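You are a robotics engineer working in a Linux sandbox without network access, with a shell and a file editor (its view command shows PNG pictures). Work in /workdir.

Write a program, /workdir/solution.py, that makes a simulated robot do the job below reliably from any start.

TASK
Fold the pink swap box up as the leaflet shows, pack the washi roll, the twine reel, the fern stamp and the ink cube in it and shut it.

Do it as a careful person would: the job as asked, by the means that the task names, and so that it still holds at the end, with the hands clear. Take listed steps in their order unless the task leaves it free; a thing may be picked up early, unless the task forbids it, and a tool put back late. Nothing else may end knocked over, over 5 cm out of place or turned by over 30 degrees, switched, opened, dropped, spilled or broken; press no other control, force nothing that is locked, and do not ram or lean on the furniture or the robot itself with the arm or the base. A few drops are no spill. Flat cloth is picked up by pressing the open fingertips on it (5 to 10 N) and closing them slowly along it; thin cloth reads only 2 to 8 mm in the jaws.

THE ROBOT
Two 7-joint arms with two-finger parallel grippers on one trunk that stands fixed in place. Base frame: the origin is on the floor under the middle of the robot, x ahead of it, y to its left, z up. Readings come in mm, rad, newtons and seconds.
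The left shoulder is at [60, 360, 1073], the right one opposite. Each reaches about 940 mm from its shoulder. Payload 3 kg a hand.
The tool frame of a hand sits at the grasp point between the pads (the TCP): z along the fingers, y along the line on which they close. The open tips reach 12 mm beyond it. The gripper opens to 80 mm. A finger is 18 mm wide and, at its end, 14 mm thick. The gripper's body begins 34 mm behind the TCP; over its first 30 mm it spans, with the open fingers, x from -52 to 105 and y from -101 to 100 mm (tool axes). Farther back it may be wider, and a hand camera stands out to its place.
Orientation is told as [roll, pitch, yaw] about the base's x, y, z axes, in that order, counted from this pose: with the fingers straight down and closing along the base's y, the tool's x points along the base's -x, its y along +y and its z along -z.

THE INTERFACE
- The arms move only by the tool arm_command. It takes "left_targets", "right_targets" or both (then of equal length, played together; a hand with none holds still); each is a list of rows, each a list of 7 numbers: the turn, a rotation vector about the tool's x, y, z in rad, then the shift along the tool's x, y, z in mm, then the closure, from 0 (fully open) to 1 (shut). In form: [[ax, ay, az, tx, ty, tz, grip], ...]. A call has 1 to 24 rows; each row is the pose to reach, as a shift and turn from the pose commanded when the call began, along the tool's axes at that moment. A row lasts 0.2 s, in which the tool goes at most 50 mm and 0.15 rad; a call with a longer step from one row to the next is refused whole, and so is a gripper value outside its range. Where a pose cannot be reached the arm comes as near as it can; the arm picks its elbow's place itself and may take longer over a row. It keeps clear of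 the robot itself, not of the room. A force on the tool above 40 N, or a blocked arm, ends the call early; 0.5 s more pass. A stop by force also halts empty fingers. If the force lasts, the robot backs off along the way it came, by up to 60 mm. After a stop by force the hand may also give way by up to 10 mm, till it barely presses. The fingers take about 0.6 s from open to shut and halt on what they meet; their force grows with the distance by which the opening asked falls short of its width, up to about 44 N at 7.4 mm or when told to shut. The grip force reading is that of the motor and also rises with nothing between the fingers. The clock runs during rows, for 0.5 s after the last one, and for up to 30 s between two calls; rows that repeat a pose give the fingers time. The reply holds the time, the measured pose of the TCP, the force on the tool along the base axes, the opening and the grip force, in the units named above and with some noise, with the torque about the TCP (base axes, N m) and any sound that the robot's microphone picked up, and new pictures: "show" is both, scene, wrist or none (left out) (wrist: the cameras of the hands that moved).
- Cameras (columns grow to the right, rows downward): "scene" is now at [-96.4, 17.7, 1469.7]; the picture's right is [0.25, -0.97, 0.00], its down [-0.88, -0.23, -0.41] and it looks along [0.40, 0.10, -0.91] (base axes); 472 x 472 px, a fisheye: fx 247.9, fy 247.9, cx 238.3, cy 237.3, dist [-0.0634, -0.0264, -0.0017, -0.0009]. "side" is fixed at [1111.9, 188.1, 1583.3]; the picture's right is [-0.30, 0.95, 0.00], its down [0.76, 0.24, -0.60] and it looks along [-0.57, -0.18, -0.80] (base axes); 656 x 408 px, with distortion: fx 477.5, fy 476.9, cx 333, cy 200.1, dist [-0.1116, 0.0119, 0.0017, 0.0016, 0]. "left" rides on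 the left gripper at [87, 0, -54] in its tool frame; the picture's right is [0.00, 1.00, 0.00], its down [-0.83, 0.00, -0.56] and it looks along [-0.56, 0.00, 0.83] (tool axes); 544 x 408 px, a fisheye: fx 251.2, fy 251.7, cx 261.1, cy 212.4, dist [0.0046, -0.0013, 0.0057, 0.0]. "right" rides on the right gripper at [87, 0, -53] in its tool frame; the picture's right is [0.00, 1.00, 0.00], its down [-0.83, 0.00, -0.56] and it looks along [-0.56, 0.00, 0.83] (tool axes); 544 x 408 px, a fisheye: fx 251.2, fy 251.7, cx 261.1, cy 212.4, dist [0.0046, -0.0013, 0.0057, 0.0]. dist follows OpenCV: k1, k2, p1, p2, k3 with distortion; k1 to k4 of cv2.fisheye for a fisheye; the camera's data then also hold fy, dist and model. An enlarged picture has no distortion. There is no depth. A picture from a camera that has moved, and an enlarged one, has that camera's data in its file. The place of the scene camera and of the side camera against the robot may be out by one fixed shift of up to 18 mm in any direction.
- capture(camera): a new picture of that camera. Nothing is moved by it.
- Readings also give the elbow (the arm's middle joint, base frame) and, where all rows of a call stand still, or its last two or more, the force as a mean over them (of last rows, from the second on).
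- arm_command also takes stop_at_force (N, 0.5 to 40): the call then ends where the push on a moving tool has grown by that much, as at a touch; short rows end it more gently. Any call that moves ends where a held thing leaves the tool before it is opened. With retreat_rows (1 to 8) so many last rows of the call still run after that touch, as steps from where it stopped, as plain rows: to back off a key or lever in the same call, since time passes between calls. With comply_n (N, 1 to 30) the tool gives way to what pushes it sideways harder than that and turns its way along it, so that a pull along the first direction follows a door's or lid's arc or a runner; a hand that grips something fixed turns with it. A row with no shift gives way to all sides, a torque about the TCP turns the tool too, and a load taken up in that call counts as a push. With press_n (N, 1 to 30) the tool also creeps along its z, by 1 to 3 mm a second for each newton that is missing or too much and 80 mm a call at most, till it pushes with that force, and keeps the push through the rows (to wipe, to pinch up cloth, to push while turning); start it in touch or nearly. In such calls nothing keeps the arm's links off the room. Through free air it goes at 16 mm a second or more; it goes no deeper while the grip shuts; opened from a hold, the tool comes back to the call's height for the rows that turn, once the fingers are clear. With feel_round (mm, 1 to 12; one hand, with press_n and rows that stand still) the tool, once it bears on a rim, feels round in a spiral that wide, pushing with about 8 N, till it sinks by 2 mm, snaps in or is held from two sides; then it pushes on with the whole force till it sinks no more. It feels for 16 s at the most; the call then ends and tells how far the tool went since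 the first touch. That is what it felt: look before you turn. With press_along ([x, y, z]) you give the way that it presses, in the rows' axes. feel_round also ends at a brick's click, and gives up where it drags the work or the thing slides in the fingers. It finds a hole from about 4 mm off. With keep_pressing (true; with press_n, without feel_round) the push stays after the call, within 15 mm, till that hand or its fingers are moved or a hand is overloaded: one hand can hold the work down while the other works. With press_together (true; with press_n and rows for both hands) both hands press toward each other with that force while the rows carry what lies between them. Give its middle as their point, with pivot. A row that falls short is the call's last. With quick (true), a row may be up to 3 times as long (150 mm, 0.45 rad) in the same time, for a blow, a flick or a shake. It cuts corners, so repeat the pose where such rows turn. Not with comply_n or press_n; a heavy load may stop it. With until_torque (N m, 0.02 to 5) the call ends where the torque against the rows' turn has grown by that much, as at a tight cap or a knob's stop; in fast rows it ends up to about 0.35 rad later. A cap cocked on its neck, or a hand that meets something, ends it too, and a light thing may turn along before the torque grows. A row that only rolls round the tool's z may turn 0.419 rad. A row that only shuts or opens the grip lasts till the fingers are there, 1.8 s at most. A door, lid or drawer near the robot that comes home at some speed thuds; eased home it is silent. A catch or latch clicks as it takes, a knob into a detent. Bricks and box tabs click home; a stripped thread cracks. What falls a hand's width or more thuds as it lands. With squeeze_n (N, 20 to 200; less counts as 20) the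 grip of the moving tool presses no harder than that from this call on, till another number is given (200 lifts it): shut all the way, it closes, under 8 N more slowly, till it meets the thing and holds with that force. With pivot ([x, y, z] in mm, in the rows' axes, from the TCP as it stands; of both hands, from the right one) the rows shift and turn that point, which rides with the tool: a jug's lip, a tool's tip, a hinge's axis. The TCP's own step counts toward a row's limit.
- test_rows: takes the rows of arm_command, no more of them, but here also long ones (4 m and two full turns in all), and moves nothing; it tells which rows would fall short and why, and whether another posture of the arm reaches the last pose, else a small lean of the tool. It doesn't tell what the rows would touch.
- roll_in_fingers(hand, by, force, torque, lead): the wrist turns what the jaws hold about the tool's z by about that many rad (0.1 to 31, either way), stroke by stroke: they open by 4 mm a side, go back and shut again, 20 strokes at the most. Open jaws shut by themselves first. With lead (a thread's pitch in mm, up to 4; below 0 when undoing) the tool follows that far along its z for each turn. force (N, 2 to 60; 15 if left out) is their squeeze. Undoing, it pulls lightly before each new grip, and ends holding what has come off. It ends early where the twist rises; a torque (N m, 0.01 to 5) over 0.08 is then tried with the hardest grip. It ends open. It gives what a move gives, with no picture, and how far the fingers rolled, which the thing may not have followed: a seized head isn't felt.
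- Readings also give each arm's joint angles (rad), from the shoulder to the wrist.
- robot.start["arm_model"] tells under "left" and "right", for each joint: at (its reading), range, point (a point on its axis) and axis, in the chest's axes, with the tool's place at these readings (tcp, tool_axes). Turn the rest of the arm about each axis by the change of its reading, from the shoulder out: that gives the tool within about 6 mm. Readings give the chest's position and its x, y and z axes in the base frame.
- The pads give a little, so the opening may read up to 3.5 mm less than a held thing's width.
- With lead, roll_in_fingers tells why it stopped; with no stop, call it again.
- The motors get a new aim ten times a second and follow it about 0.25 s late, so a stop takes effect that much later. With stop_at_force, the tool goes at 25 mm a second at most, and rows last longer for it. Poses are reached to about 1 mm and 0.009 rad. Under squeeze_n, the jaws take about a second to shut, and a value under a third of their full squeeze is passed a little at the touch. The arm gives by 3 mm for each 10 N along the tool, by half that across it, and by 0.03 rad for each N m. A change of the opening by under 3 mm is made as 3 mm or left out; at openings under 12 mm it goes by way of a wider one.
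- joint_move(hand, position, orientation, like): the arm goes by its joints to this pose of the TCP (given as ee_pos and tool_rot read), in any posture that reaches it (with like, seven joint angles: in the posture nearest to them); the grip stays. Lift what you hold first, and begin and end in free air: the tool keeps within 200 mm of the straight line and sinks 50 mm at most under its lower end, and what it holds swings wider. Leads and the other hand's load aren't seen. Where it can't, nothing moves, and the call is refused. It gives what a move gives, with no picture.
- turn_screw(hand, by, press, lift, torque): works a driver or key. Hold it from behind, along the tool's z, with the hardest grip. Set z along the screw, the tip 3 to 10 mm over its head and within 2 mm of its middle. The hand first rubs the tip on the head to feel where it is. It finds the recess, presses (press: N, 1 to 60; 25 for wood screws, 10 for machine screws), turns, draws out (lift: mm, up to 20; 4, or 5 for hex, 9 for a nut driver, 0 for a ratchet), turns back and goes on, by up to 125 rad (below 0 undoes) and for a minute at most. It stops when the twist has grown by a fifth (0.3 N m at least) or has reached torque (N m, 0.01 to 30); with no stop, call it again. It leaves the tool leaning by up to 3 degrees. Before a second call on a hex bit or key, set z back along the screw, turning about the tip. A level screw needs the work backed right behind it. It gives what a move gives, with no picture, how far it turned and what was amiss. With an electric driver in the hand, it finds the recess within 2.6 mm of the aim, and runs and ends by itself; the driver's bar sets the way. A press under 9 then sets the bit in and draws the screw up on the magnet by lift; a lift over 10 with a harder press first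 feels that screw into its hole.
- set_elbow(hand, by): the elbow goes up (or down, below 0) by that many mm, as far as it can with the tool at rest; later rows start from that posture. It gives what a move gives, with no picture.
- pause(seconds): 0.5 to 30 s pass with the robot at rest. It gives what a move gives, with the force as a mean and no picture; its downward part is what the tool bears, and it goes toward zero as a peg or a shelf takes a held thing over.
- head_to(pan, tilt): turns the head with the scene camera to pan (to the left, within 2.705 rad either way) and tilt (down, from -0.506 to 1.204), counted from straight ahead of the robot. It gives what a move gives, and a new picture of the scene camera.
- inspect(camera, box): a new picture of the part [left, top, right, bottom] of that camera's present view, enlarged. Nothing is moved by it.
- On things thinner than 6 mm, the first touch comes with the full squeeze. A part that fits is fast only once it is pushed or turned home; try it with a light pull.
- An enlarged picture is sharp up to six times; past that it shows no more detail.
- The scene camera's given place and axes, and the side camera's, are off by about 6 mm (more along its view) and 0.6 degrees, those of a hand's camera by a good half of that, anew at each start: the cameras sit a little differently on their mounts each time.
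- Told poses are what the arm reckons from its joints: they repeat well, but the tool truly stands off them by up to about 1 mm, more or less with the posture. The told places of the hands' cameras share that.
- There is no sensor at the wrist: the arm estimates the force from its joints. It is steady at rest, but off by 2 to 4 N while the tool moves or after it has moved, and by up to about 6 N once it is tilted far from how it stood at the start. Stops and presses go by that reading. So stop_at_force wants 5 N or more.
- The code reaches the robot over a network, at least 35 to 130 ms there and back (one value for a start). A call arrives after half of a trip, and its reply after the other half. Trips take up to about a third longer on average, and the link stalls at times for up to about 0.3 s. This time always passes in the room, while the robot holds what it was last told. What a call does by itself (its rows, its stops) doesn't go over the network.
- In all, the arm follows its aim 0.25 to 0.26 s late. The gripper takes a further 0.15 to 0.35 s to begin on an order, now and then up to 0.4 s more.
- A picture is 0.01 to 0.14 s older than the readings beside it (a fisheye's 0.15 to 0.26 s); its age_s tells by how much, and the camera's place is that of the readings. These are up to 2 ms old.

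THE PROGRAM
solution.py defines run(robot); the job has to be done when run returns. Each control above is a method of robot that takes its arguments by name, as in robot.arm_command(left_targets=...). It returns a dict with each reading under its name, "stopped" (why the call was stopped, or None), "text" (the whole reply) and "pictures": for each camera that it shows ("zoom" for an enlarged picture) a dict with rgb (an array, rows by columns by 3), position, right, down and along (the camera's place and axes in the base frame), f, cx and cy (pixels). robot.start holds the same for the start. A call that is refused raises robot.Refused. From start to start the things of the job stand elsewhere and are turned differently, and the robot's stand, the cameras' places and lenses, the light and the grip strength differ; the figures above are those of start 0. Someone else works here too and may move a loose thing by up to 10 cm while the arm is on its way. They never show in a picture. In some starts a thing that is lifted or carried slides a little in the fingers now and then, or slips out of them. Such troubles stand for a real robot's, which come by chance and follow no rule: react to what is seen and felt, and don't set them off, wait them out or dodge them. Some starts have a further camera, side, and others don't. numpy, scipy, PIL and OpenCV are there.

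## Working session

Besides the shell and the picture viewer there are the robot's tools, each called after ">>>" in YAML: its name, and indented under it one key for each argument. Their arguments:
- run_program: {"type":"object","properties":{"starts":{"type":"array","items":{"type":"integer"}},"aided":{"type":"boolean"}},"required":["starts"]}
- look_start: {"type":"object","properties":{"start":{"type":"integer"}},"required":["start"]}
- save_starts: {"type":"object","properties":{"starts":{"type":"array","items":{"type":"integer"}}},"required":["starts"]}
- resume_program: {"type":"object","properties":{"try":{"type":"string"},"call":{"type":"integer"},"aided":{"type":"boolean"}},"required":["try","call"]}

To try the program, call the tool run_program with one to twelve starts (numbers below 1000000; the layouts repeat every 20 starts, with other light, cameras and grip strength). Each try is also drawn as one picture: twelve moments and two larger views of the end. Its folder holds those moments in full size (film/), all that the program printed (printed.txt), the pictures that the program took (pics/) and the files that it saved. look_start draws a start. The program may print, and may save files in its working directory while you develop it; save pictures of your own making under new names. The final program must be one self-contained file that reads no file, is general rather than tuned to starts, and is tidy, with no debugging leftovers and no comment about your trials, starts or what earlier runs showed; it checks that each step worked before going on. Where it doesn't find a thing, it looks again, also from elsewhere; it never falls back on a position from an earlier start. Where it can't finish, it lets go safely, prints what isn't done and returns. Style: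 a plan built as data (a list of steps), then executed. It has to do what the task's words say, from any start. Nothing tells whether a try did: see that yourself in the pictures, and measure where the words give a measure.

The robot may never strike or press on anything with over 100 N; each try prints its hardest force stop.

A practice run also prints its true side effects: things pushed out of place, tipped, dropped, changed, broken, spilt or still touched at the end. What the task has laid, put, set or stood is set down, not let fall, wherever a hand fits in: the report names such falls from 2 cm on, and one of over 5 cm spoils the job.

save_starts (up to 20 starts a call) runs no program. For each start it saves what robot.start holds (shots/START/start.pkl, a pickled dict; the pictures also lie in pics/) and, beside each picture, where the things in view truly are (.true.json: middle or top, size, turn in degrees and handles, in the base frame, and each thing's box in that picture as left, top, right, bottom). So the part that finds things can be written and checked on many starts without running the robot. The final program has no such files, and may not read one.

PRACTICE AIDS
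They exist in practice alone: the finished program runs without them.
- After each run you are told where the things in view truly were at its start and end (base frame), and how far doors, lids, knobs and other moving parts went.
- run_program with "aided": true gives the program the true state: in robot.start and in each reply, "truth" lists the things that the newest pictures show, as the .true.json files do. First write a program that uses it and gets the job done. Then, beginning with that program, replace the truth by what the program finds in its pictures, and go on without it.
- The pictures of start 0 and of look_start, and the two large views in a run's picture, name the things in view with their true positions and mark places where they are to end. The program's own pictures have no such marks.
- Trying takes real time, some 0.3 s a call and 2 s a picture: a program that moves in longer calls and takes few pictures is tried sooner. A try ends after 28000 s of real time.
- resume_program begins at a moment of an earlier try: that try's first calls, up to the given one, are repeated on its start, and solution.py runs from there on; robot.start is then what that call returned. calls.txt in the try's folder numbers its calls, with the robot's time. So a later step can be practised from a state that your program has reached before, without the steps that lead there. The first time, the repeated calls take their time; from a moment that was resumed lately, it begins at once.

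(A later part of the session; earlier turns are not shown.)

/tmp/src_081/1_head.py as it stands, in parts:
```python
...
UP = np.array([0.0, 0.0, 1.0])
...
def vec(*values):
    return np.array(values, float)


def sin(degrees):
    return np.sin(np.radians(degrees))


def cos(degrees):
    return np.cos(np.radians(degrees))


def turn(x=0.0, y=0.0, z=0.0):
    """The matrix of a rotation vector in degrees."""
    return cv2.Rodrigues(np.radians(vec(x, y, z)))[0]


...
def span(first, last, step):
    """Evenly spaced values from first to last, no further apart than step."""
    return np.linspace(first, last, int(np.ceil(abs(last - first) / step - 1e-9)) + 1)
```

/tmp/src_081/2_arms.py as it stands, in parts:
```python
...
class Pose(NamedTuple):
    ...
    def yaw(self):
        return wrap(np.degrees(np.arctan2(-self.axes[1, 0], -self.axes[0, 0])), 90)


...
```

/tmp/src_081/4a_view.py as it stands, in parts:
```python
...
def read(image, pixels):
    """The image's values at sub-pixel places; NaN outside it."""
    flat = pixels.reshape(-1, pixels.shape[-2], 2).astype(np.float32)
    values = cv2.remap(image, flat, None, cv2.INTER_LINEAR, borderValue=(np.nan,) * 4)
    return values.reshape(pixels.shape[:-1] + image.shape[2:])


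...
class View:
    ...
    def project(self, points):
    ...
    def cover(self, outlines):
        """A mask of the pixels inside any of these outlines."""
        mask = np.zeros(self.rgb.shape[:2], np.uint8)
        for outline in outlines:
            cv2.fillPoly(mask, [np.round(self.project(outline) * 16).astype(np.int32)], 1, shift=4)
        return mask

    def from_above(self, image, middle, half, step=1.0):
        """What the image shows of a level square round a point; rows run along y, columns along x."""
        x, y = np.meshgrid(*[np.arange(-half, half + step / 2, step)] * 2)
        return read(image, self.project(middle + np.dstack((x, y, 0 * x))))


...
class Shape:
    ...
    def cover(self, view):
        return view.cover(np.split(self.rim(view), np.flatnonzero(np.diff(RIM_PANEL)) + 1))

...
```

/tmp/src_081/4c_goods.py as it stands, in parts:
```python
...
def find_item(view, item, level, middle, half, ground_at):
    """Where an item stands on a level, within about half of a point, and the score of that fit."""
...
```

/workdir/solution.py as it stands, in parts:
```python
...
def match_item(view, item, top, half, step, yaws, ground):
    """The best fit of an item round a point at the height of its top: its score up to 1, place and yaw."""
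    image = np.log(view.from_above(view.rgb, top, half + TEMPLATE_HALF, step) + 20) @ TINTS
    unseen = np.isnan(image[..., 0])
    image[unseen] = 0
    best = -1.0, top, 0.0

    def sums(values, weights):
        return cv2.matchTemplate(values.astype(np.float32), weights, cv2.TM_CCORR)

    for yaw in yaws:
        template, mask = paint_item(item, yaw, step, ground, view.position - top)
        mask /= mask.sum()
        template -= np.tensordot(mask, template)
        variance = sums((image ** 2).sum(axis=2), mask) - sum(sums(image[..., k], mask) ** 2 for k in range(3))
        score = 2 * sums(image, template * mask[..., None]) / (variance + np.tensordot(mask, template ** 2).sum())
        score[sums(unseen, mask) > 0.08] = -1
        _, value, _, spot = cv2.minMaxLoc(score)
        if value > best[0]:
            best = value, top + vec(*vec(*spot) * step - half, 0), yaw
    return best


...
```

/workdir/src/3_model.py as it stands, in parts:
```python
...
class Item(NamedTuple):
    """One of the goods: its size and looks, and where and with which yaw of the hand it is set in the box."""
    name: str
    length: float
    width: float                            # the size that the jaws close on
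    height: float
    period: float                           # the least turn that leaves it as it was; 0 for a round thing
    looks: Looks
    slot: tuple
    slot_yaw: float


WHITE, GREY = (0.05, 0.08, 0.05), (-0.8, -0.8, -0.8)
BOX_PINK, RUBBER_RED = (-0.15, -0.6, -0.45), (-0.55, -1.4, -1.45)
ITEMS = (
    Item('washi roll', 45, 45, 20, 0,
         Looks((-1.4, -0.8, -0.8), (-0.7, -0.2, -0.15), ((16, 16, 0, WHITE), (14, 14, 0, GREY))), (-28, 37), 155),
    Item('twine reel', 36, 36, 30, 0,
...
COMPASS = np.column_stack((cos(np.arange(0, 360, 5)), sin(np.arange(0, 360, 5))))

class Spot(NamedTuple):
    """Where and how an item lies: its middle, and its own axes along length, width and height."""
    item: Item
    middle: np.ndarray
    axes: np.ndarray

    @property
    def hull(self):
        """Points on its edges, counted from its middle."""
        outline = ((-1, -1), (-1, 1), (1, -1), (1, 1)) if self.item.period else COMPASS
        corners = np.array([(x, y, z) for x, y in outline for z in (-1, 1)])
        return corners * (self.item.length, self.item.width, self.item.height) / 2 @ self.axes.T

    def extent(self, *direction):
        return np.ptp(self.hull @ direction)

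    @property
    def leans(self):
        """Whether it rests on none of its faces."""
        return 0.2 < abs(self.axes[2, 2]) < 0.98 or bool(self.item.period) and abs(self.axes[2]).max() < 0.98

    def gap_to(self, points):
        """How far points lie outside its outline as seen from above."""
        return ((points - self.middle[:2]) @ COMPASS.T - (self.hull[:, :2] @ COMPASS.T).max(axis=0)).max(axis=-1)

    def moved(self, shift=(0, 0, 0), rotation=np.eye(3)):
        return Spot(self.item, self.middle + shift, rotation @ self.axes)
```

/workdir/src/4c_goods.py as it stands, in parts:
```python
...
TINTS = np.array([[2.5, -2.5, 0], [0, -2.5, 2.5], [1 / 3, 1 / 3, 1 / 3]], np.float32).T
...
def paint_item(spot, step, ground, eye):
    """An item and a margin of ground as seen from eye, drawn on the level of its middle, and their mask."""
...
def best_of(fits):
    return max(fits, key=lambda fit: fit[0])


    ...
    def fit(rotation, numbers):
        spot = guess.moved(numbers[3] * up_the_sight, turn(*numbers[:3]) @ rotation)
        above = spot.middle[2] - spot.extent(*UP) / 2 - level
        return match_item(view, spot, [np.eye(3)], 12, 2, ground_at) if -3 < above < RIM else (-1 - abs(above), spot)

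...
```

```bash
cd /workdir; diff /tmp/src_081/3_model.py src/3_model.py; cat src/4c_goods.py; cat /tmp/ef.py; cat mkdrop.sh src/dev_drop.py mkr.py mkd.sh src/dev_log.py
```

```text
75,83d74
<     def ways_to_lie(self):
<         """The item as it may lie after a fall, each with the height of its foot: upright, perched or tipped over."""
<         side, underside = self.looks.side, self.looks.underside
<         ways = [(self, FOOT), (self, RIM / 2), (self, RIM)]
<         ways.append((self._replace(width=self.height, height=self.width, period=180, looks=Looks(side, side)), FOOT))
<         if underside:
<             ways.append((self._replace(looks=Looks(side, underside)), FOOT))
<         return ways
< 
101a93
> COMPASS = np.column_stack((cos(np.arange(0, 360, 5)), sin(np.arange(0, 360, 5))))
105,108c97,119
<     """Where and how an item stands: the middle of its foot in the base frame, its turn, and its shape as it lies."""
<     foot: np.ndarray
<     yaw: float
<     shape: Item
---
>     """Where and how an item lies: its middle, and its own axes along length, width and height."""
>     item: Item
>     middle: np.ndarray
>     axes: np.ndarray
> 
>     @property
>     def hull(self):
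>         """Points on its edges, counted from its middle."""
>         outline = ((-1, -1), (-1, 1), (1, -1), (1, 1)) if self.item.period else COMPASS
>         corners = np.array([(x, y, z) for x, y in outline for z in (-1, 1)])
>         return corners * (self.item.length, self.item.width, self.item.height) / 2 @ self.axes.T
> 
>     def extent(self, *direction):
>         return np.ptp(self.hull @ direction)
> 
>     @property
>     def leans(self):
>         """Whether it rests on none of its faces."""
>         return 0.2 < abs(self.axes[2, 2]) < 0.98 or bool(self.item.period) and abs(self.axes[2]).max() < 0.98
> 
>     def gap_to(self, points):
>         """How far points lie outside its outline as seen from above."""
>         return ((points - self.middle[:2]) @ COMPASS.T - (self.hull[:, :2] @ COMPASS.T).max(axis=0)).max(axis=-1)
109a121,122
>     def moved(self, shift=(0, 0, 0), rotation=np.eye(3)):
>         return Spot(self.item, self.middle + shift, rotation @ self.axes)
# ---------------------------------------------------------------------------------------------- the goods in pictures

TINTS = np.array([[2.5, -2.5, 0], [0, -2.5, 2.5], [1 / 3, 1 / 3, 1 / 3]], np.float32).T
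TEMPLATE_HALF = 50


def distance_to(item, points):
    """How far points in an item's own axes lie outside the outline of its top."""
    x, y = points[..., 0], points[..., 1]
    if not item.period:
        return np.hypot(x, y) - item.width / 2
    return np.maximum(abs(x) - item.length / 2, abs(y) - item.width / 2)


def paint_item(spot, step, ground, eye):
    """An item and a margin of ground as seen from eye, drawn on the level of its middle, and their mask."""
    item, looks = spot.item, spot.item.looks
    x, y = np.meshgrid(*[np.arange(-TEMPLATE_HALF, TEMPLATE_HALF + step / 2, step)] * 2)
    points, eye = np.dstack((x, y, 0 * x)) @ spot.axes, (eye - spot.middle) @ spot.axes
    rays = (eye - points) / np.linalg.norm(eye - points, axis=2, keepdims=True)
    facing = 1 if eye[2] > 0 else -1
    near, far = ((side * item.height / 2 - points[..., 2:]) / (rays[..., 2:] + 1e-9) for side in (facing, -facing))
    passed = points + rays * np.linspace(np.clip(near, -45, 45), np.clip(far, -45, 45), 9)
    body = np.maximum(distance_to(item, passed), abs(passed[..., 2]) - item.height / 2 - 9).min(axis=0)
    face, light = points + rays * near, facing * spot.axes[2, 2]
    printed = facing > 0 or not looks.underside
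    layers = [(body + 1, vec(*looks.side) + 0.35 * (1 - light ** 2)),
              (distance_to(item, face), vec(*looks.top if printed else looks.underside) - 0.5 * (1 - light))]
    for a, b, angle, colour in looks.marks if printed else ():
        distance = b * (np.linalg.norm(face @ turn(z=angle)[:, :2] / (a, b), axis=2) - 1)
        layers.append((distance, vec(*colour) - 0.5 * (1 - light)))
    picture = np.zeros(3) + ground
    for distance, colour in layers:
        picture = picture + np.clip(0.5 - distance / 2, 0, 1)[..., None] * (colour - picture)
    return (picture @ TINTS).astype(np.float32), (body < 5).astype(np.float32)


def match_item(view, guess, turns, half, step, ground_at):
    """The best fit of an item, turned in one of these ways, within half of a guess: its score up to 1, and its spot."""
    image = np.log(view.from_above(view.rgb, guess.middle, half + TEMPLATE_HALF, step) + 20) @ TINTS
    unseen = np.isnan(image[..., 0])
    image[unseen] = 0
    best = -1.0, guess

    def sums(values, weights):
        return cv2.matchTemplate(values.astype(np.float32), weights, cv2.TM_CCORR)

    for rotation in turns:
        template, mask = paint_item(guess.moved(rotation=rotation), step, ground_at(guess.middle), view.position)
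        mask /= mask.sum()
        template -= np.tensordot(mask, template)
        variance = sums((image ** 2).sum(axis=2), mask) - sum(sums(image[..., k], mask) ** 2 for k in range(3))
        score = 2 * sums(image, template * mask[..., None]) / (variance + np.tensordot(mask, template ** 2).sum())
        score[sums(unseen, mask) > 0.08] = -1
        _, value, _, place = cv2.minMaxLoc(score)
        if value > best[0]:
            best = value, guess.moved(vec(*vec(*place) * step - half, 0), rotation)
    return best


def best_of(fits):
    return max(fits, key=lambda fit: fit[0])


def find_upright(view, item, level, middle, half, ground_at):
    """The score and the spot of an item that stands on a level, within about half of a point."""
    tiles = np.arange(-(half // 64), half // 64 + 1) * 64
    guess = Spot(item, vec(*middle[:2], level + item.height / 2), np.eye(3))
    coarse = [turn(z=yaw) for yaw in np.arange(0, item.period or 1, 15)]
    fine = [turn(z=yaw) for yaw in (span(-12, 12, 1.5) if item.period else [0])]
    _, spot = best_of(match_item(view, guess.moved((x, y, 0)), coarse, 36, 2, ground_at) for x in tiles for y in tiles)
    return match_item(view, spot, fine, 5, 0.5, ground_at)


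def find_fallen(view, item, level, middle, half, ground_at):
    """Likewise for an item that may lean, lie on any of its faces or rest on something."""
    tilts = [turn(z=heading) @ turn(x=tilt) for tilt in span(0, 180 if item.looks.underside else 90, 30)
             for heading in np.linspace(0, 360, max(1, round(12 * sin(tilt))), endpoint=False)]
    turns = [tilt @ turn(z=yaw) for tilt in tilts for yaw in np.arange(0, item.period or 1, 30)]
    guess = Spot(item, vec(*middle[:2], level + RIM / 2), np.eye(3))
    _, spot = match_item(view, guess, turns, half + 36, 2, ground_at)
    guess = guess._replace(middle=spot.middle)
    up_the_sight = (view.position - guess.middle) / (view.position - guess.middle)[2]

    def fit(rotation, numbers):
        spot = guess.moved(numbers[3] * up_the_sight, turn(*numbers[:3]) @ rotation)
        above = spot.middle[2] - spot.extent(*UP) / 2 - level
        return match_item(view, spot, [np.eye(3)], 12, 2, ground_at) if -3 < above < RIM else (-1 - abs(above), spot)

    def refine(rotation):
        moves = [unit * size for size in (10, 4) for unit in np.eye(4)]
        return fit(rotation, climb(lambda numbers: fit(rotation, numbers)[0], np.zeros(4), moves))

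    return best_of(map(refine, sorted(turns, key=lambda rotation: -fit(rotation, vec(0, 0, 0, 4))[0])[:5]))

import sys,json
exec(open('/workdir/vl.py').read().replace(",'4b_sight.py'",","))
I={i.name:i for i in ITEMS}
def pic(path):
    j=json.load(open(path+'.json')); j['rgb']=np.array(Image.open(path+'.png').convert('RGB')); return View(j,'right',np.zeros(6))
def show(v,sp,h=45):
    im=cv2.resize(np.nan_to_num(v.rgb).astype(np.uint8),None,fx=3,fy=3,interpolation=cv2.INTER_CUBIC)
    for p in v.project(sp.middle+sp.hull): cv2.circle(im,tuple(np.round((p+.5)*3-.5).astype(int).tolist()),2,(0,255,0),-1)
    c=v.project(sp.middle[None])[0]*3; r=int(3*h*251/np.linalg.norm(v.position-sp.middle))
    return cv2.resize(cv2.getRectSubPix(im,(2*r,2*r),(float(c[0]),float(c[1]))),(220,220))
def cases():
    for run,ns,name in (('074',(25,35,44),'fern stamp'),('076',(14,),'twine reel'),('076',(22,141,143,150),'fern stamp'),('077',(5,14,16,21),'washi roll'),('077',(21,),'twine reel')):
        for n in ns:
            d=load(run,n); t=d['truth'][name]
            yield f'{run}/{n}',View(*d['views'][-1]),name,vec(*t['centre']),t['tilt'],d['place'],{k:vec(*x['centre']) for k,x in d['truth'].items() if k in I and k!=name}
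    for n in (573,576,600,608): yield f'344494/{n}',pic(f'/workdir/runs/081_start344494/pics/{n}_right'),'fern stamp',vec(559,35,792),35,vec(533,140,0),{'ink cube':vec(548,-85,774),'washi roll':vec(505,176,773),'twine reel':vec(563,179,778)}
def ground(place):
    return lambda p: BOX_PINK if np.all(abs((p[:2]-place[:2])@turn(z=place[2])[:2,:2])<(FLOOR_X,FLOOR_Y)) else (0,0,0)
if __name__=='__main__':
    ims=[]
    for tag,v,name,c,tilt,place,others in cases():
        t=time.time(); s0,u=find_upright(v,I[name],763.5,c+(15,-25,0),64,ground(place)); t0=time.time()-t
        s,sp=find_fallen(v,I[name],763.5,c+(15,-25,0),64,ground(place))
        print(tag,name,'dist %.0f'%np.linalg.norm(v.position-c),'up %.2f'%s0,(u.middle-c),'| %.2f'%s,sp.middle-c,'tilt %.0f (%d)'%(np.degrees(np.arccos(sp.axes[2,2])),tilt),'%.1f %.1fs'%(t0,time.time()-t-t0)); ims.append(show(v,sp))
    sheet(ims,6)
#!/bin/bash
# mkdrop.sh RUN : dev build that resumes before packing and drops things; prints the call to resume at
r=$1
v=$(awk '/pack the washi roll/{f=1} f&&/goods/{exit} /^   v[0-9]+ \[/{v=$1} END{print v}' runs/$r/log.txt)
./mkr.py $r $v "pack the washi" && cat src/dev_drop.py >> solution.py
t=$(grep -m1 "pack the twine" runs/$r/log.txt | cut -d' ' -f1)
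echo $v; awk -v t=$t '$2<t-25 && $4=="inspect"{p=q; q=r; r=$1" "$2} END{print p"; "q"; "r}' runs/$r/calls.txt; grep "pack the washi" runs/$r/log.txt

# ---- development: let things fall on the way
import random as _r, os as _os
_r.seed(_os.urandom(8))
DROPS={it.name:2 for it in ITEMS}; NOW=[None]; STEPS=4; WALLP=0.5
_hov=hover_over
def hover_over(job,item):
    NOW[0]=item; _hov(job,item)
_m3=Arms.move
def m3(self,paths,step=45.0,swing=6.8,dwell=0,**k):
    it=NOW[0]
    if self.carrying and 'stop_at_force' not in k and DROPS[it.name]>0 and np.linalg.norm((paths['right'][-1].position-self.aim['right'].position)[:2])>30:
        DROPS[it.name]-=1
        rows=self._rows(paths,step,swing)['right']; job=CUR[0]; Y=[abs(job.sight.in_box_frame(p.position)[1]+76) for p in rows]; W=[i for i,y in enumerate(Y) if y<28]
        n=_r.choice(W) if W and _r.random()<WALLP else _r.randrange(0,len(rows))
        rows=rows[:n]+[p._replace(width=self.opening('right')+7) for p in (rows+rows[-1:]*2)[n:n+3]]
        _m3(self,{'right':rows},99,99)
        self.pause(1)
        job=CUR[0]; at=job.sight.in_box_frame(self.aim['right'].position)
        F={}
        for cam in ('right','left'): F.update(things(self.robot.capture(camera=cam)))
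        t=F.get(it.name)
        print('Trouble: DROP',it.name,'row',n,'at',at.round(),'->',t and (job.sight.in_box_frame(vec(*t['centre'])).round(),round(t['centre'][2]-760-it.height/2),t.get('tilt')))
        raise Trouble('left the tool')
    return _m3(self,paths,step,swing,dwell,**k)
Arms.move=m3

_co=carry_out
def carry_out(job,step):
    try: ok=_co(job,step)
    except Trouble as t: print('Cannot',t); job.let_go(); ok=False
    if not ok and step.name.startswith('pack'): print('Not done',step.name); return True
    return ok
#!/usr/bin/env python3
"""mkr.py RUN vNN 'step words' [watch function names] -> dev build that resumes at a step with the state of that look"""
import sys,glob,pickle,subprocess,re,numpy as np
run,v,step=sys.argv[1:4]; watch=sys.argv[4:]
d=pickle.load(open(glob.glob(f'runs/{run}/{v}_*.pkl')[0],'rb'))
log=open(f'runs/{run}/log.txt').read()
e=re.search(r'edge (\S+) (\S+)',log); t=re.search(r'tray_end (\S+)',log)
spots={}
for f in sorted(glob.glob(f'runs/{run}/v*.pkl')):
    if f.split('/')[-1][:3]>v: break
    for k,x in pickle.load(open(f,'rb'))['truth'].items():
        if k in('washi roll','twine reel','fern stamp','ink cube'): spots[k]=([*x['centre'][:2],763.5],x['yaw'])
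open('/tmp/dev_resume.py','w').write(f'''
WATCH={watch!r}
_m2=Arms.move
def m2(self,paths,*a,**k):
    import traceback
    fr=[f for f in traceback.extract_stack()[:-1] if f.name not in('go','move','fly','jaws','bear','rise','press')][-1]
    try: return _m2(self,paths,*a,**k)
    finally:
        if fr.name in WATCH:
            cam=CAM[0]
            F=things(self.robot.capture(camera=cam)); 
            T={{TN[k]:v['now'] for k,v in F.items() if k in TN}}; tp=true_place(F) if 'pink swap box' in F else None
            TRACE[-1]=TRACE[-1].replace(' m2:',' '+fr.name+':')+'\\n        '+str(None if tp is None else tp-CUR[0].sight.place)+' '+' '.join(f'{{k.replace(" ","_")}}={{v:.0f}}' for k,v in T.items() if k in SHOW)
            open('trace.txt','w').write('\\n'.join(TRACE))
Arms.move=m2
CAM=['scene']; SHOW=('back wall','lid','tuck','far wing','near wing','far side','near side','front wall')
def run(robot):
    job=Job(robot); s=job.sight
    s.table={float(d['table'])}; s.place=vec(*{[float(x) for x in d['place']]}); s.angles={ {k:float(x) for k,x in d['angles'].items()} }
    s.mounts={{k:vec(*v) for k,v in { {k:[float(y) for y in x] for k,x in d['mounts'].items()} }.items()}}
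    s.edge_point=vec({e.group(1)},150); s.edge_yaw={e.group(2)}; s.tray_end={t.group(1)}
    s.spots={{k:Spot(vec(*p),y,[i for i in ITEMS if i.name==k][0]) for k,(p,y) in {spots!r}.items()}}
    s.window=[0,0,400,400]
    view=View(robot.capture(camera='scene')['pictures']['scene'],'scene',np.zeros(6))
    place=vec(*{[float(x) for x in pickle.load(open(glob.glob(f'runs/{run}/v01_*.pkl')[0],'rb'))['p0']]})
    corners = view.project(np.array([(place[0] + x, y, 750) for x in (-290, 170) for y in (min(place[1], 60) - 200, max(place[1], 200) + 340)]))
    s.window = [int(v) for corner in (corners.min(axis=0), corners.max(axis=0)) for v in np.clip(corner, 0, view.rgb.shape[1::-1])]
    job.arms.clicks=2; job.seated=True
    k=[i for i,st in enumerate(PLAN) if {step!r} in st.name][0]
    for st in PLAN[k:k+STEPS]:
        if not carry_out(job,st): print('Not done',st.name); return
    print('The box part is done')
STEPS=30
''')
subprocess.run(['./mkd.sh','/tmp/dev_resume.py'],check=True)
#!/bin/bash
# development build
cat src/1_head.py src/2_arms.py src/3_model.py src/4a_view.py src/4c_goods.py src/4b_sight.py src/5_job.py src/6_plan.py src/dev_tail.py src/dev_log.py src/dev_quiet.py "$@" > solution.py && python3 -m py_compile solution.py

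# ---- development: compare sight with the truth
import pickle,time as _time
TN={'pink swap box '+k:v for k,v in {'right side':'far side','left side':'near side','right back ear':'far back ear','left back ear':'near back ear','right front ear':'far front ear','left front ear':'near front ear','front wall':'front wall','wall top':'wall top','inner wall':'inner wall','back wall':'back wall','lid':'lid','lid flap':'tuck','right lid wing':'far wing','left lid wing':'near wing'}.items()}
def things(r):
    t=r.get('truth') or []
    return {x['name']:x for x in (t['things'] if isinstance(t,dict) else t)}
def true_place(F):
    M={'back wall':(0,79),'front wall':(0,-79),'left side':(-74,0.5),'right side':(74,0.5)}
    b=F['pink swap box']; A=[(0,0)];B=[b['centre'][:2]]
    for k,v in M.items():
        if 'pink swap box '+k in F: A.append(v);B.append(F['pink swap box '+k]['pivot'][:2])
    A=np.array(A,float);B=np.array(B,float); a=A-A.mean(0); c=B-B.mean(0)
    yaw=np.degrees(np.arctan2((a[:,0]*c[:,1]-a[:,1]*c[:,0]).sum(),(a*c).sum())) if len(A)>1 else b['yaw']
    yaw=np.clip(yaw,b['yaw']-.5,b['yaw']+.5)
    return vec(*(B.mean(0)-turn(z=yaw)[:2,:2]@A.mean(0)),yaw)
class Spy:
    def __init__(s,r): s.r=r; s.F={}
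    def __getattr__(s,k):
        f=getattr(s.r,k)
        if k not in('capture','inspect'): return f
        def g(**a):
            x=f(**a); s.F.update(things(x)); return x
        return g
OVERRIDE=False; LOG=dict(n=0,views=[])
_vinit=View.__init__
def vinit(self,picture,camera,mount,blinds=()):
    _vinit(self,picture,camera,mount,blinds); self.args=(dict(picture),camera,np.array(mount),[np.array(b) for b in blinds]); LOG['views'].append(self.args)
View.__init__=vinit
def dump(s,tag,**k):
    LOG['n']+=1; pickle.dump(dict(views=LOG['views'],truth=s.robot.F,table=s.table,place=s.place,angles=s.angles,mounts=s.mounts,**k),open(f"v{LOG['n']:02d}_{tag}.pkl",'wb')); LOG['views']=[]; s.robot.F={}
_sinit=Sight.__init__
def sinit(self,robot,arms): _sinit(self,Spy(robot),arms)
Sight.__init__=sinit
_cal=Sight.calibrate
def cal(s,views,table_is_felt=False):
    F=s.robot.F; p0=s.place.copy()
    try: _cal(s,views,table_is_felt)
    finally:
        if 'pink swap box' in F: print('   calib from',p0-true_place(F),'err',s.place-true_place(F),'z %.1f'%s.table,*s.mounts.values())
        if not table_is_felt: dump(s,'calib',p0=p0); s.robot.F=F
Sight.calibrate=cal
_fb=Sight.find_box; FIT=[0]; _tb=track_box
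def track_box(*a):
    r=_tb(*a); FIT[0]=r[1]; return r
def fb(s,loose,expected):
    s.robot.F={}; LOG['views']=[]; before=np.r_[s.place,list(s.angles.values())]; t=_time.process_time(); ok=_fb(s,loose,expected); s.fit=FIT[0]; F=s.robot.F; t=_time.process_time()-t
    T={TN[k]:v['now'] for k,v in F.items() if k in TN}; tp=true_place(F) if 'pink swap box' in F else None
    print(f'   v{LOG["n"]+1}',s.place,'' if tp is None else s.place-tp,f'fit {s.fit:.2f} {t:.0f}s',' '.join(f'{k.replace(" ","_")}={v:.0f}'+(f'({T[k]:.0f})' if k in T else '') for k,v in s.angles.items() if k in loose or abs(v-T.get(k,v))>8))
    dump(s,'box',before=before,loose=loose,expected=expected,tp=tp,T=T)
    if OVERRIDE:
        bad=[k for k in T if abs(T[k]-s.angles[k])>9 and k not in('wall top','inner wall')]
        if tp is not None and np.any(abs(tp-s.place)>(5,5,2.5)): bad.append('place')
        if bad:
            print('   OVERRIDE',bad); s.angles.update(T)
            if tp is not None: s.shift_box(tp)
    return ok
Sight.find_box=fb
_fi=find_item
def find_item(view,item,*a):
    sc,sp=_fi(view,item,*a); t=CUR[0].sight.robot.F.get(item.name)
    LOG.setdefault('line',[]).append(f'{item.name[0]}{item.width:.0f}/{sp.foot[2]-760:.0f}{"u"*(not item.looks.marks)} {sc:.2f}'+(f' {sp.foot[:2]-t["centre"][:2]}'+(f' {wrap(sp.yaw-t["yaw"],0,item.period):.0f}' if item.period else '')+(f' tilt {t["tilt"]}' if t.get('tilt') else '') if t else ' -'))
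    return sc,sp
_fg=Sight.find_goods
def fg(s,view,items,middle,half,*a,**k):
    r=_fg(s,view,items,middle,half,*a,**k); print(f'   v{LOG["n"]+1} goods',half,*LOG.pop('line',[])); dump(s,'goods',middle=middle,half=half); return r
Sight.find_goods=fg
_ft=PLAN[1].act
def ft(job):
    s=job.sight; print('   edge',s.edge_at(150).round(1),s.edge_yaw); _ft(job); print('   tray_end %.0f'%s.tray_end)
object.__setattr__(PLAN[1],'act',ft)
```

```bash
cd /workdir; cat vl.py; ls runs | tail -50 | tr '\n' ' '; for r in runs/07[3-7]*; do echo; echo $r; ls $r/*.pkl 2>/dev/null | wc -l; grep -h DROP $r/log.txt 2>/dev/null | cut -c1-150; done; cat src/dev_tail.py src/dev_quiet.py; df -h . | tail -1; nproc
```

```text
import pickle,glob,sys,time,numpy as np,os
from PIL import Image
exec(compile(''.join(open('/workdir/src/'+f).read() for f in('1_head.py','2_arms.py','3_model.py','4a_view.py')+('4c_goods.py','4b_sight.py')),'all','exec'))
np.set_printoptions(precision=1,suppress=True,linewidth=200)
TN={'pink swap box '+k:v for k,v in {'right side':'far side','left side':'near side','right back ear':'far back ear','left back ear':'near back ear','right front ear':'far front ear','left front ear':'near front ear','front wall':'front wall','wall top':'wall top','inner wall':'inner wall','back wall':'back wall','lid':'lid','lid flap':'tuck','right lid wing':'far wing','left lid wing':'near wing'}.items()}
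def load(run,n): return pickle.load(open(glob.glob(f'/workdir/runs/{run}*/v{n:02d}_*')[0],'rb'))
def mk(v,mounts=None):
    c=v['cam']; A=np.array([v[k] for k in('right','down','along')]).T@np.array([[0,1,0],[-.829,0,-.559],[-.559,0,.829]]); tool=v.get('tool') and Pose(*v['tool']) or (Pose(vec(*v['position'])-A@(87,0,-53.5),A) if c in HANDS else None)
    return View(v,c,tool,mounts[c] if mounts else np.zeros(6))
def draw(view,shape,k=3,crop=None):
    im=cv2.resize(np.nan_to_num(view.rgb).astype(np.uint8),None,fx=k,fy=k,interpolation=cv2.INTER_CUBIC); e=shape.edges(view)
    for p,a,b,c in zip(e.pixels,e.cut,e.skyline,e.cut_shown):
        if a or b: cv2.circle(im,tuple(np.round((p+.5)*k-.5).astype(int).tolist()),1,(0,255,0) if b else (0,255,255) if c else (255,255,0),-1)
    return im if crop is None else im[crop[1]*k:crop[3]*k,crop[0]*k:crop[2]*k]
def sheet(ims,k=3):
    ims=list(ims)
    while len(ims)%k: ims.append(ims[0]*0)
    Image.fromarray(np.vstack([np.hstack(ims[i:i+k]) for i in range(0,len(ims),k)])).save('/workdir/my/a.png')
069_start1002 069_start1003 069_start1004 069_start1005 069_start1006 069_start1007 069_start1008 069_start1009 070_start1007 070_start1010 070_start1011 070_start1012 070_start1013 070_start1014 070_start1015 070_start1016 070_start1017 070_start1018 070_start1019 071_start1007 072_start1007 073_start108268 073_start20400 073_start219389 073_start31521 073_start42642 073_start53763 073_start64884 073_start75905 073_start86026 073_start97147 074_start140 075_start140 076_start140 077_start140 078_start75905 079_start75905 080_start1007 080_start108268 080_start42642 081_start300010 081_start311131 081_start322252 081_start333373 081_start344494 081_start355515 081_start366636 081_start377757 081_start388878 081_start399999 
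runs/073_start108268
0

runs/073_start20400
0

runs/073_start219389
0

runs/073_start31521
0

runs/073_start42642
0

runs/073_start53763
0

runs/073_start64884
0

runs/073_start75905
0

runs/073_start86026
0

runs/073_start97147
0

runs/074_start140
178
Trouble: DROP washi roll row 4 at [ 25. -96.] -> (array([  40., -136.]), 0, 0)
Trouble: DROP washi roll row 8 at [-28.  37.] -> (array([-29.,  25.]), 3, 0)
Trouble: DROP twine reel row 12 at [29. 38.] -> (array([30., 22.]), 3, 0)
Trouble: DROP fern stamp row 7 at [ 42. -85.] -> (array([  56., -134.]), 0, 0)
Trouble: DROP fern stamp row 0 at [ 38. -68.] -> (array([ 43., -76.]), 46, 6)

runs/075_start140
32
Trouble: DROP washi roll row 3 at [  35. -123.] -> (array([  53., -166.]), 0, 0)
Trouble: DROP washi roll row 7 at [-28.  37.] -> (array([-10., -14.]), 3, 0)
Trouble: DROP twine reel row 11 at [29. 38.] -> (array([ 36., -22.]), 3, 0)
Trouble: DROP twine reel row 1 at [29. 38.] -> (array([32., 24.]), 3, 0)
Trouble: DROP fern stamp row 11 at [ 29. -23.] -> (array([ 29., -36.]), 3, 0)

runs/076_start140
214
Trouble: DROP washi roll row 9 at [-28.  37.] -> (array([-13.,  -1.]), 3, 0)
Trouble: DROP washi roll row 0 at [-19.   9.] -> (array([-17.,   4.]), 3, 0)
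Trouble: DROP twine reel row 3 at [  62. -191.] -> (array([  68., -256.]), 4, 0)
Trouble: DROP twine reel row 0 at [  55. -168.] -> (array([  65., -248.]), 8, 16)
Trouble: DROP fern stamp row 2 at [  23. -174.] -> (array([  67., -217.]), 8, 161)

runs/077_start140
40
Trouble: DROP washi roll row 8 at [  35. -123.] -> (array([  39., -135.]), 0, 0)
Trouble: DROP washi roll row 5 at [ -2. -33.] -> (array([ 14., -59.]), 15, 90)
Trouble: DROP twine reel row 16 at [ 38. -21.] -> (array([ 51., -41.]), 6, 90)

# ---- development logging
np.set_printoptions(precision=1,suppress=True,linewidth=200)
_move=Arms.move; _carry=carry_out; CUR=[None]; TRACE=[]
def move(self,paths,*a,**k):
    import traceback
    fr=[f for f in traceback.extract_stack()[:-1] if f.name not in('go','move','fly','jaws','bear','rise','press')][-1]
    try: return _move(self,paths,*a,**k)
    finally:
        r=self.reply; J=CUR[0]; line=f"{r['t']:.1f} {fr.name}:{fr.lineno}"
        for h in paths:
            m=self.measured(h); pl=J.sight.place if J.sight.place is not None else np.zeros(3); Q=turn(z=pl[2]).T
            line+=f" {h[0]} {Q@(m.tip-vec(pl[0],pl[1],J.sight.table))} F{Q@self.force(h)} w{r[h+'_width']} q{','.join('%.2f'%v for v in r[h+'_joint angles'])}"
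        ex=[l for l in r['text'].split('\n') if 'out of reach' in l or l.startswith('heard')]
        if r['stopped']: ex.append(r['stopped'][:70])
        if any('out of reach' in l or 'its limit' in l for l in ex): print('   !!',fr.name,fr.lineno,ex,np.round(r['left_joint angles'],2).tolist(),np.round(r['right_joint angles'],2).tolist())
        TRACE.append(line+' '+' '.join(ex)); open('trace.txt','w').write('\n'.join(TRACE))
Arms.move=move
_init=Job.__init__
def init(self,robot): _init(self,robot); CUR[0]=self
Job.__init__=init
def carry_out(job,step):
    if not step.is_done(job): print(f"{job.arms.reply['t']:.0f} {step.name}"); TRACE.append('== '+step.name)
    return _carry(job,step)
import builtins as _b
def print(*a,**k):
    with open('log.txt','a') as f: _b.print(*a,file=f)
    if str(a[0]).startswith(('Trouble','Not done','The box','Cannot')): _b.print(*a)
/dev/vda        252G  8.1G   74G  10% /
2
```

```bash
cd /workdir; python3 - <<'EOF'
import re
p='src/3_model.py'; s=open(p).read()
s=s.replace('''    slot: tuple
    slot_yaw: float
''','''    slot: tuple
    slot_yaw: float

    def ways_to_lie(self):
        """Its own axes as it stands upright, and as it rests on each of the faces that are unlike its foot."""
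        on_end = [turn(y=90)] if self.length > self.width else []
        upside_down = [turn(x=180)] if self.looks.underside else []
        return [np.eye(3), turn(x=90)] + on_end + upside_down
''',1)
i=s.index('class Spot(NamedTuple):')
s=s[:i]+'''class Spot(NamedTuple):
    """Where and how an item lies: its middle, and its own axes along length, width and height."""
    item: Item
    middle: np.ndarray
    axes: Optional[np.ndarray] = None       # None while it may lean or lie in any way

    @property
    def hull(self):
        """Points on its edges, counted from its middle; with no axes, points that enclose it however it lies."""
        half = vec(self.item.length, self.item.width, self.item.height) / 2
        corners = (CUBE if self.item.period else DRUM) * half
        return DRUM * np.linalg.norm(corners[0]) if self.axes is None else corners @ self.axes.T

    @property
    def height(self):
        return np.ptp(self.hull[:, 2])

    @property
    def is_upright(self):
        return self.axes is not None and self.axes[2, 2] > 0.9

    def width(self, yaw):
        """Its size between the jaws of a hand with this yaw."""
        return np.ptp(self.hull @ turn(z=yaw)[:, 1])

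    def gap_to(self, points):
        """How far points lie outside its outline as seen from above."""
        return ((points - self.middle[:2]) @ COMPASS.T - (self.hull[:, :2] @ COMPASS.T).max(axis=0)).max(axis=-1)

    def moved(self, shift=(0, 0, 0), yaw=0.0):
        return Spot(self.item, self.middle + shift, None if self.axes is None else turn(z=yaw) @ self.axes)

'''
s=s.replace('''COMPASS = np.column_stack((cos(np.arange(0, 360, 5)), sin(np.arange(0, 360, 5))))
''','''COMPASS = np.column_stack((cos(np.arange(0, 360, 5)), sin(np.arange(0, 360, 5))))
CUBE = np.array(list(product((-1, 1), repeat=3)))
DRUM = np.array([(x, y, z) for x, y in COMPASS for z in (-1, 1)])
''')
open(p,'w').write(s)

p='src/4c_goods.py'; s=open(p).read()
s=s.replace('def match_item(view, guess, turns, half, step, ground_at):\n    """The best fit of an item, turned in one of these ways, within half of a guess: its score up to 1, and its spot."""',
 'def match_item(view, guess, yaws, half, step, ground_at):\n    """The best fit of an item, turned by one of these yaws, within half of a guess: its score up to 1 and its spot."""')
s=s.replace('for rotation in turns:\n        template, mask = paint_item(guess.moved(rotation=rotation)','for yaw in yaws:\n        template, mask = paint_item(guess.moved(yaw=yaw)')
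s=s.replace("- half, 0), rotation)\n    return best","- half, 0), yaw)\n    return best")
i=s.index('def best_of(fits):')
s=s[:i]+'''def find_item(view, item, way, level, middle, half, ground_at):
    """The score and the spot of an item that lies in this way on a level, within about half of a point."""
    guess = Spot(item, vec(*middle[:2], level), way)
    guess = guess.moved(guess.height / 2 * UP)
    period = item.period if abs(way[2, 2]) > 0.9 else 360
    tiles = np.arange(-(half // 64), half // 64 + 1) * 64
    _, spot = max((match_item(view, guess.moved((x, y, 0)), np.arange(0, period or 1, 15), 36, 2, ground_at)
                   for x in tiles for y in tiles), key=lambda fit: fit[0])
    return match_item(view, spot, span(-12, 12, 1.5) if period else [0], 5, 0.5, ground_at)


def without(view, spots):
    """The view's picture with these items painted over in the colour of what lies round them."""
    rgb = view.rgb.copy()
    for spot in spots:
        points = spot.middle + 1.25 * spot.hull
        corners = cv2.convexHull(view.project(points).astype(np.float32), returnPoints=False)[:, 0]
        inside = view.cover([points[corners]])
        ring = (cv2.dilate(inside, np.ones((15, 15))) > inside) & ~view.hidden
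        if ring.any():
            rgb[(inside > 0) & ~view.hidden] = np.median(rgb[ring], axis=0)
    return rgb


def find_change(before, erased, after, table, middle):
    """Where something has turned up between two sets of views: how clearly, up to 1, and its middle."""
    half, step, best = 260, 2, (0.0, None)
    backgrounds = [without(view, erased) for view in before]
    for level in table + span(12, 66, 3):
        middle, changes, weights = vec(*middle[:2], level), [], []
        for old, background, new in zip(before, backgrounds, after):
            was, now = (np.log(view.from_above(rgb, middle, half, step) + 20) @ TINTS
                        for view, rgb in ((old, background), (new, new.rgb)))
            change = np.clip(np.linalg.norm(now - was, axis=2) / 0.3 - 0.7, 0, 1).astype(np.float32)
            changes.append(cv2.GaussianBlur(np.nan_to_num(change), (0, 0), 14 / step))
        _, value, _, place = cv2.minMaxLoc(np.mean(changes, axis=0))
        if value > best[0]:
            best = value, middle + vec(*vec(*place) * step - half, 0)
    return best

'''
open(p,'w').write(s)
EOF
ls runs/074_start140/*.pkl | sed 's/.*\///' | head -60 | tr '\n' ' '; grep -v goods runs/077_start140/log.txt | cut -c1-170
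```

```text
v01_goods.pkl v02_goods.pkl v03_box.pkl v04_goods.pkl v05_goods.pkl v06_box.pkl v07_goods.pkl v08_box.pkl v09_box.pkl v100_goods.pkl v101_goods.pkl v102_goods.pkl v103_goods.pkl v104_box.pkl v105_goods.pkl v106_goods.pkl v107_goods.pkl v108_goods.pkl v109_goods.pkl v10_goods.pkl v110_goods.pkl v111_goods.pkl v112_goods.pkl v113_goods.pkl v114_goods.pkl v115_goods.pkl v116_goods.pkl v117_goods.pkl v118_goods.pkl v119_goods.pkl v11_goods.pkl v120_goods.pkl v121_goods.pkl v122_goods.pkl v123_goods.pkl v124_goods.pkl v125_goods.pkl v126_goods.pkl v127_goods.pkl v128_goods.pkl v129_goods.pkl v12_box.pkl v130_goods.pkl v131_goods.pkl v132_goods.pkl v133_goods.pkl v134_goods.pkl v135_goods.pkl v136_goods.pkl v137_goods.pkl v138_goods.pkl v139_goods.pkl v13_goods.pkl v140_goods.pkl v141_box.pkl v142_goods.pkl v143_goods.pkl v144_goods.pkl v145_goods.pkl v146_goods.pkl 792 pack the washi roll
Trouble: DROP washi roll row 8 at [  35. -123.] -> (array([  39., -135.]), 0, 0)
Trouble in "pack the washi roll": left the tool
   v3 [582.   59.9  -0.7] [-0.3  0.2 -0.3] fit 0.92 1s 
Trouble: DROP washi roll row 5 at [ -2. -33.] -> (array([ 14., -59.]), 15, 90)
Trouble in "pack the washi roll": left the tool
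   v10 [582.1  59.9  -0.6] [-0.3  0.2 -0.3] fit 0.91 1s 
Trouble in "pack the washi roll": the fingers met something beside the washi roll
   v13 [582.5  59.6  -0.5] [-0.5  0.3 -0.5] fit 0.91 1s 
Trouble in "pack the washi roll": the fingers met something beside the washi roll
   v15 [582.9  55.1  -0.8] [-0.1  0.1 -0.1] fit 0.91 1s 
Trouble in "pack the washi roll": the fingers met something beside the washi roll
   v17 [583.2  55.   -0.9] [-0.8  0.3 -0.2] fit 0.92 1s 
Trouble in "pack the washi roll": the fingers met something beside the washi roll
   v19 [583.3  53.7  -1. ] [-0.7  0.7 -0.2] fit 0.91 1s 
Not done pack the washi roll
935 pack the twine reel
Trouble: DROP twine reel row 16 at [ 38. -21.] -> (array([ 51., -41.]), 6, 90)
Trouble in "pack the twine reel": left the tool
   v29 [583.9  53.6  -0.8] [-0.4  0.6 -0.3] fit 0.91 1s 
Trouble in "pack the twine reel": the twine reel is not in the jaws
   v31 [582.4   8.5   0.3] [-0.7  1.  -0.2] fit 0.86 1s tuck=85(94)
1027 slide the box into place
Trouble in "slide the box into place": the fingers did not pass the front wall
   v32 [582.9   8.    0.3] [-0.5  0.  -0.1] fit 0.90 2s back_wall=3(2) lid=6(7)
Trouble in "slide the box into place": the fingers did not pass the front wall
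   v33 [582.8   8.2   0.2] [-0.5  0.2 -0.1] fit 0.89 2s back_wall=3(2) lid=5(7)
Trouble in "slide the box into place": the fingers did not pass the front wall
   v34 [582.5   8.2   0.2] [-0.8  0.2 -0.1] fit 0.89 2s back_wall=3(2) lid=5(7)
Not done pack the twine reel
1076 pack the fern stamp
1076 slide the box into place
Trouble in "slide the box into place": the fingers did not pass the front wall
   v35 [582.6   8.2   0.2] [-0.7  0.2 -0.1] fit 0.89 2s back_wall=3(2) lid=5(7)
Trouble in "slide the box into place": the fingers did not pass the front wall
   v36 [582.6   8.2   0.2] [-0.7  0.2 -0.1] fit 0.89 2s back_wall=3(2) lid=5(7)
Trouble in "slide the box into place": the fingers did not pass the front wall
   v37 [582.7   8.    0.2] [-0.7 -0.  -0.1] fit 0.88 2s back_wall=3(2) lid=4(7)
Not done pack the fern stamp
1126 pack the ink cube
1126 slide the box into place
Trouble in "slide the box into place": the fingers did not pass the front wall
   v38 [582.6   8.2   0.2] [-0.8  0.2 -0.2] fit 0.90 2s back_wall=3(2) lid=4(7)
Trouble in "slide the box into place": the fingers did not pass the front wall
   v39 [582.6   8.2   0.2] [-0.7  0.2 -0.2] fit 0.89 2s back_wall=3(2) lid=5(7)
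Trouble in "slide the box into place": the fingers did not pass the front wall
   v40 [582.7   8.1   0.2] [-0.7  0.1 -0.1] fit 0.88 2s back_wall=3(2) lid=4(7)
Not done pack the ink cube
The box part is done
```

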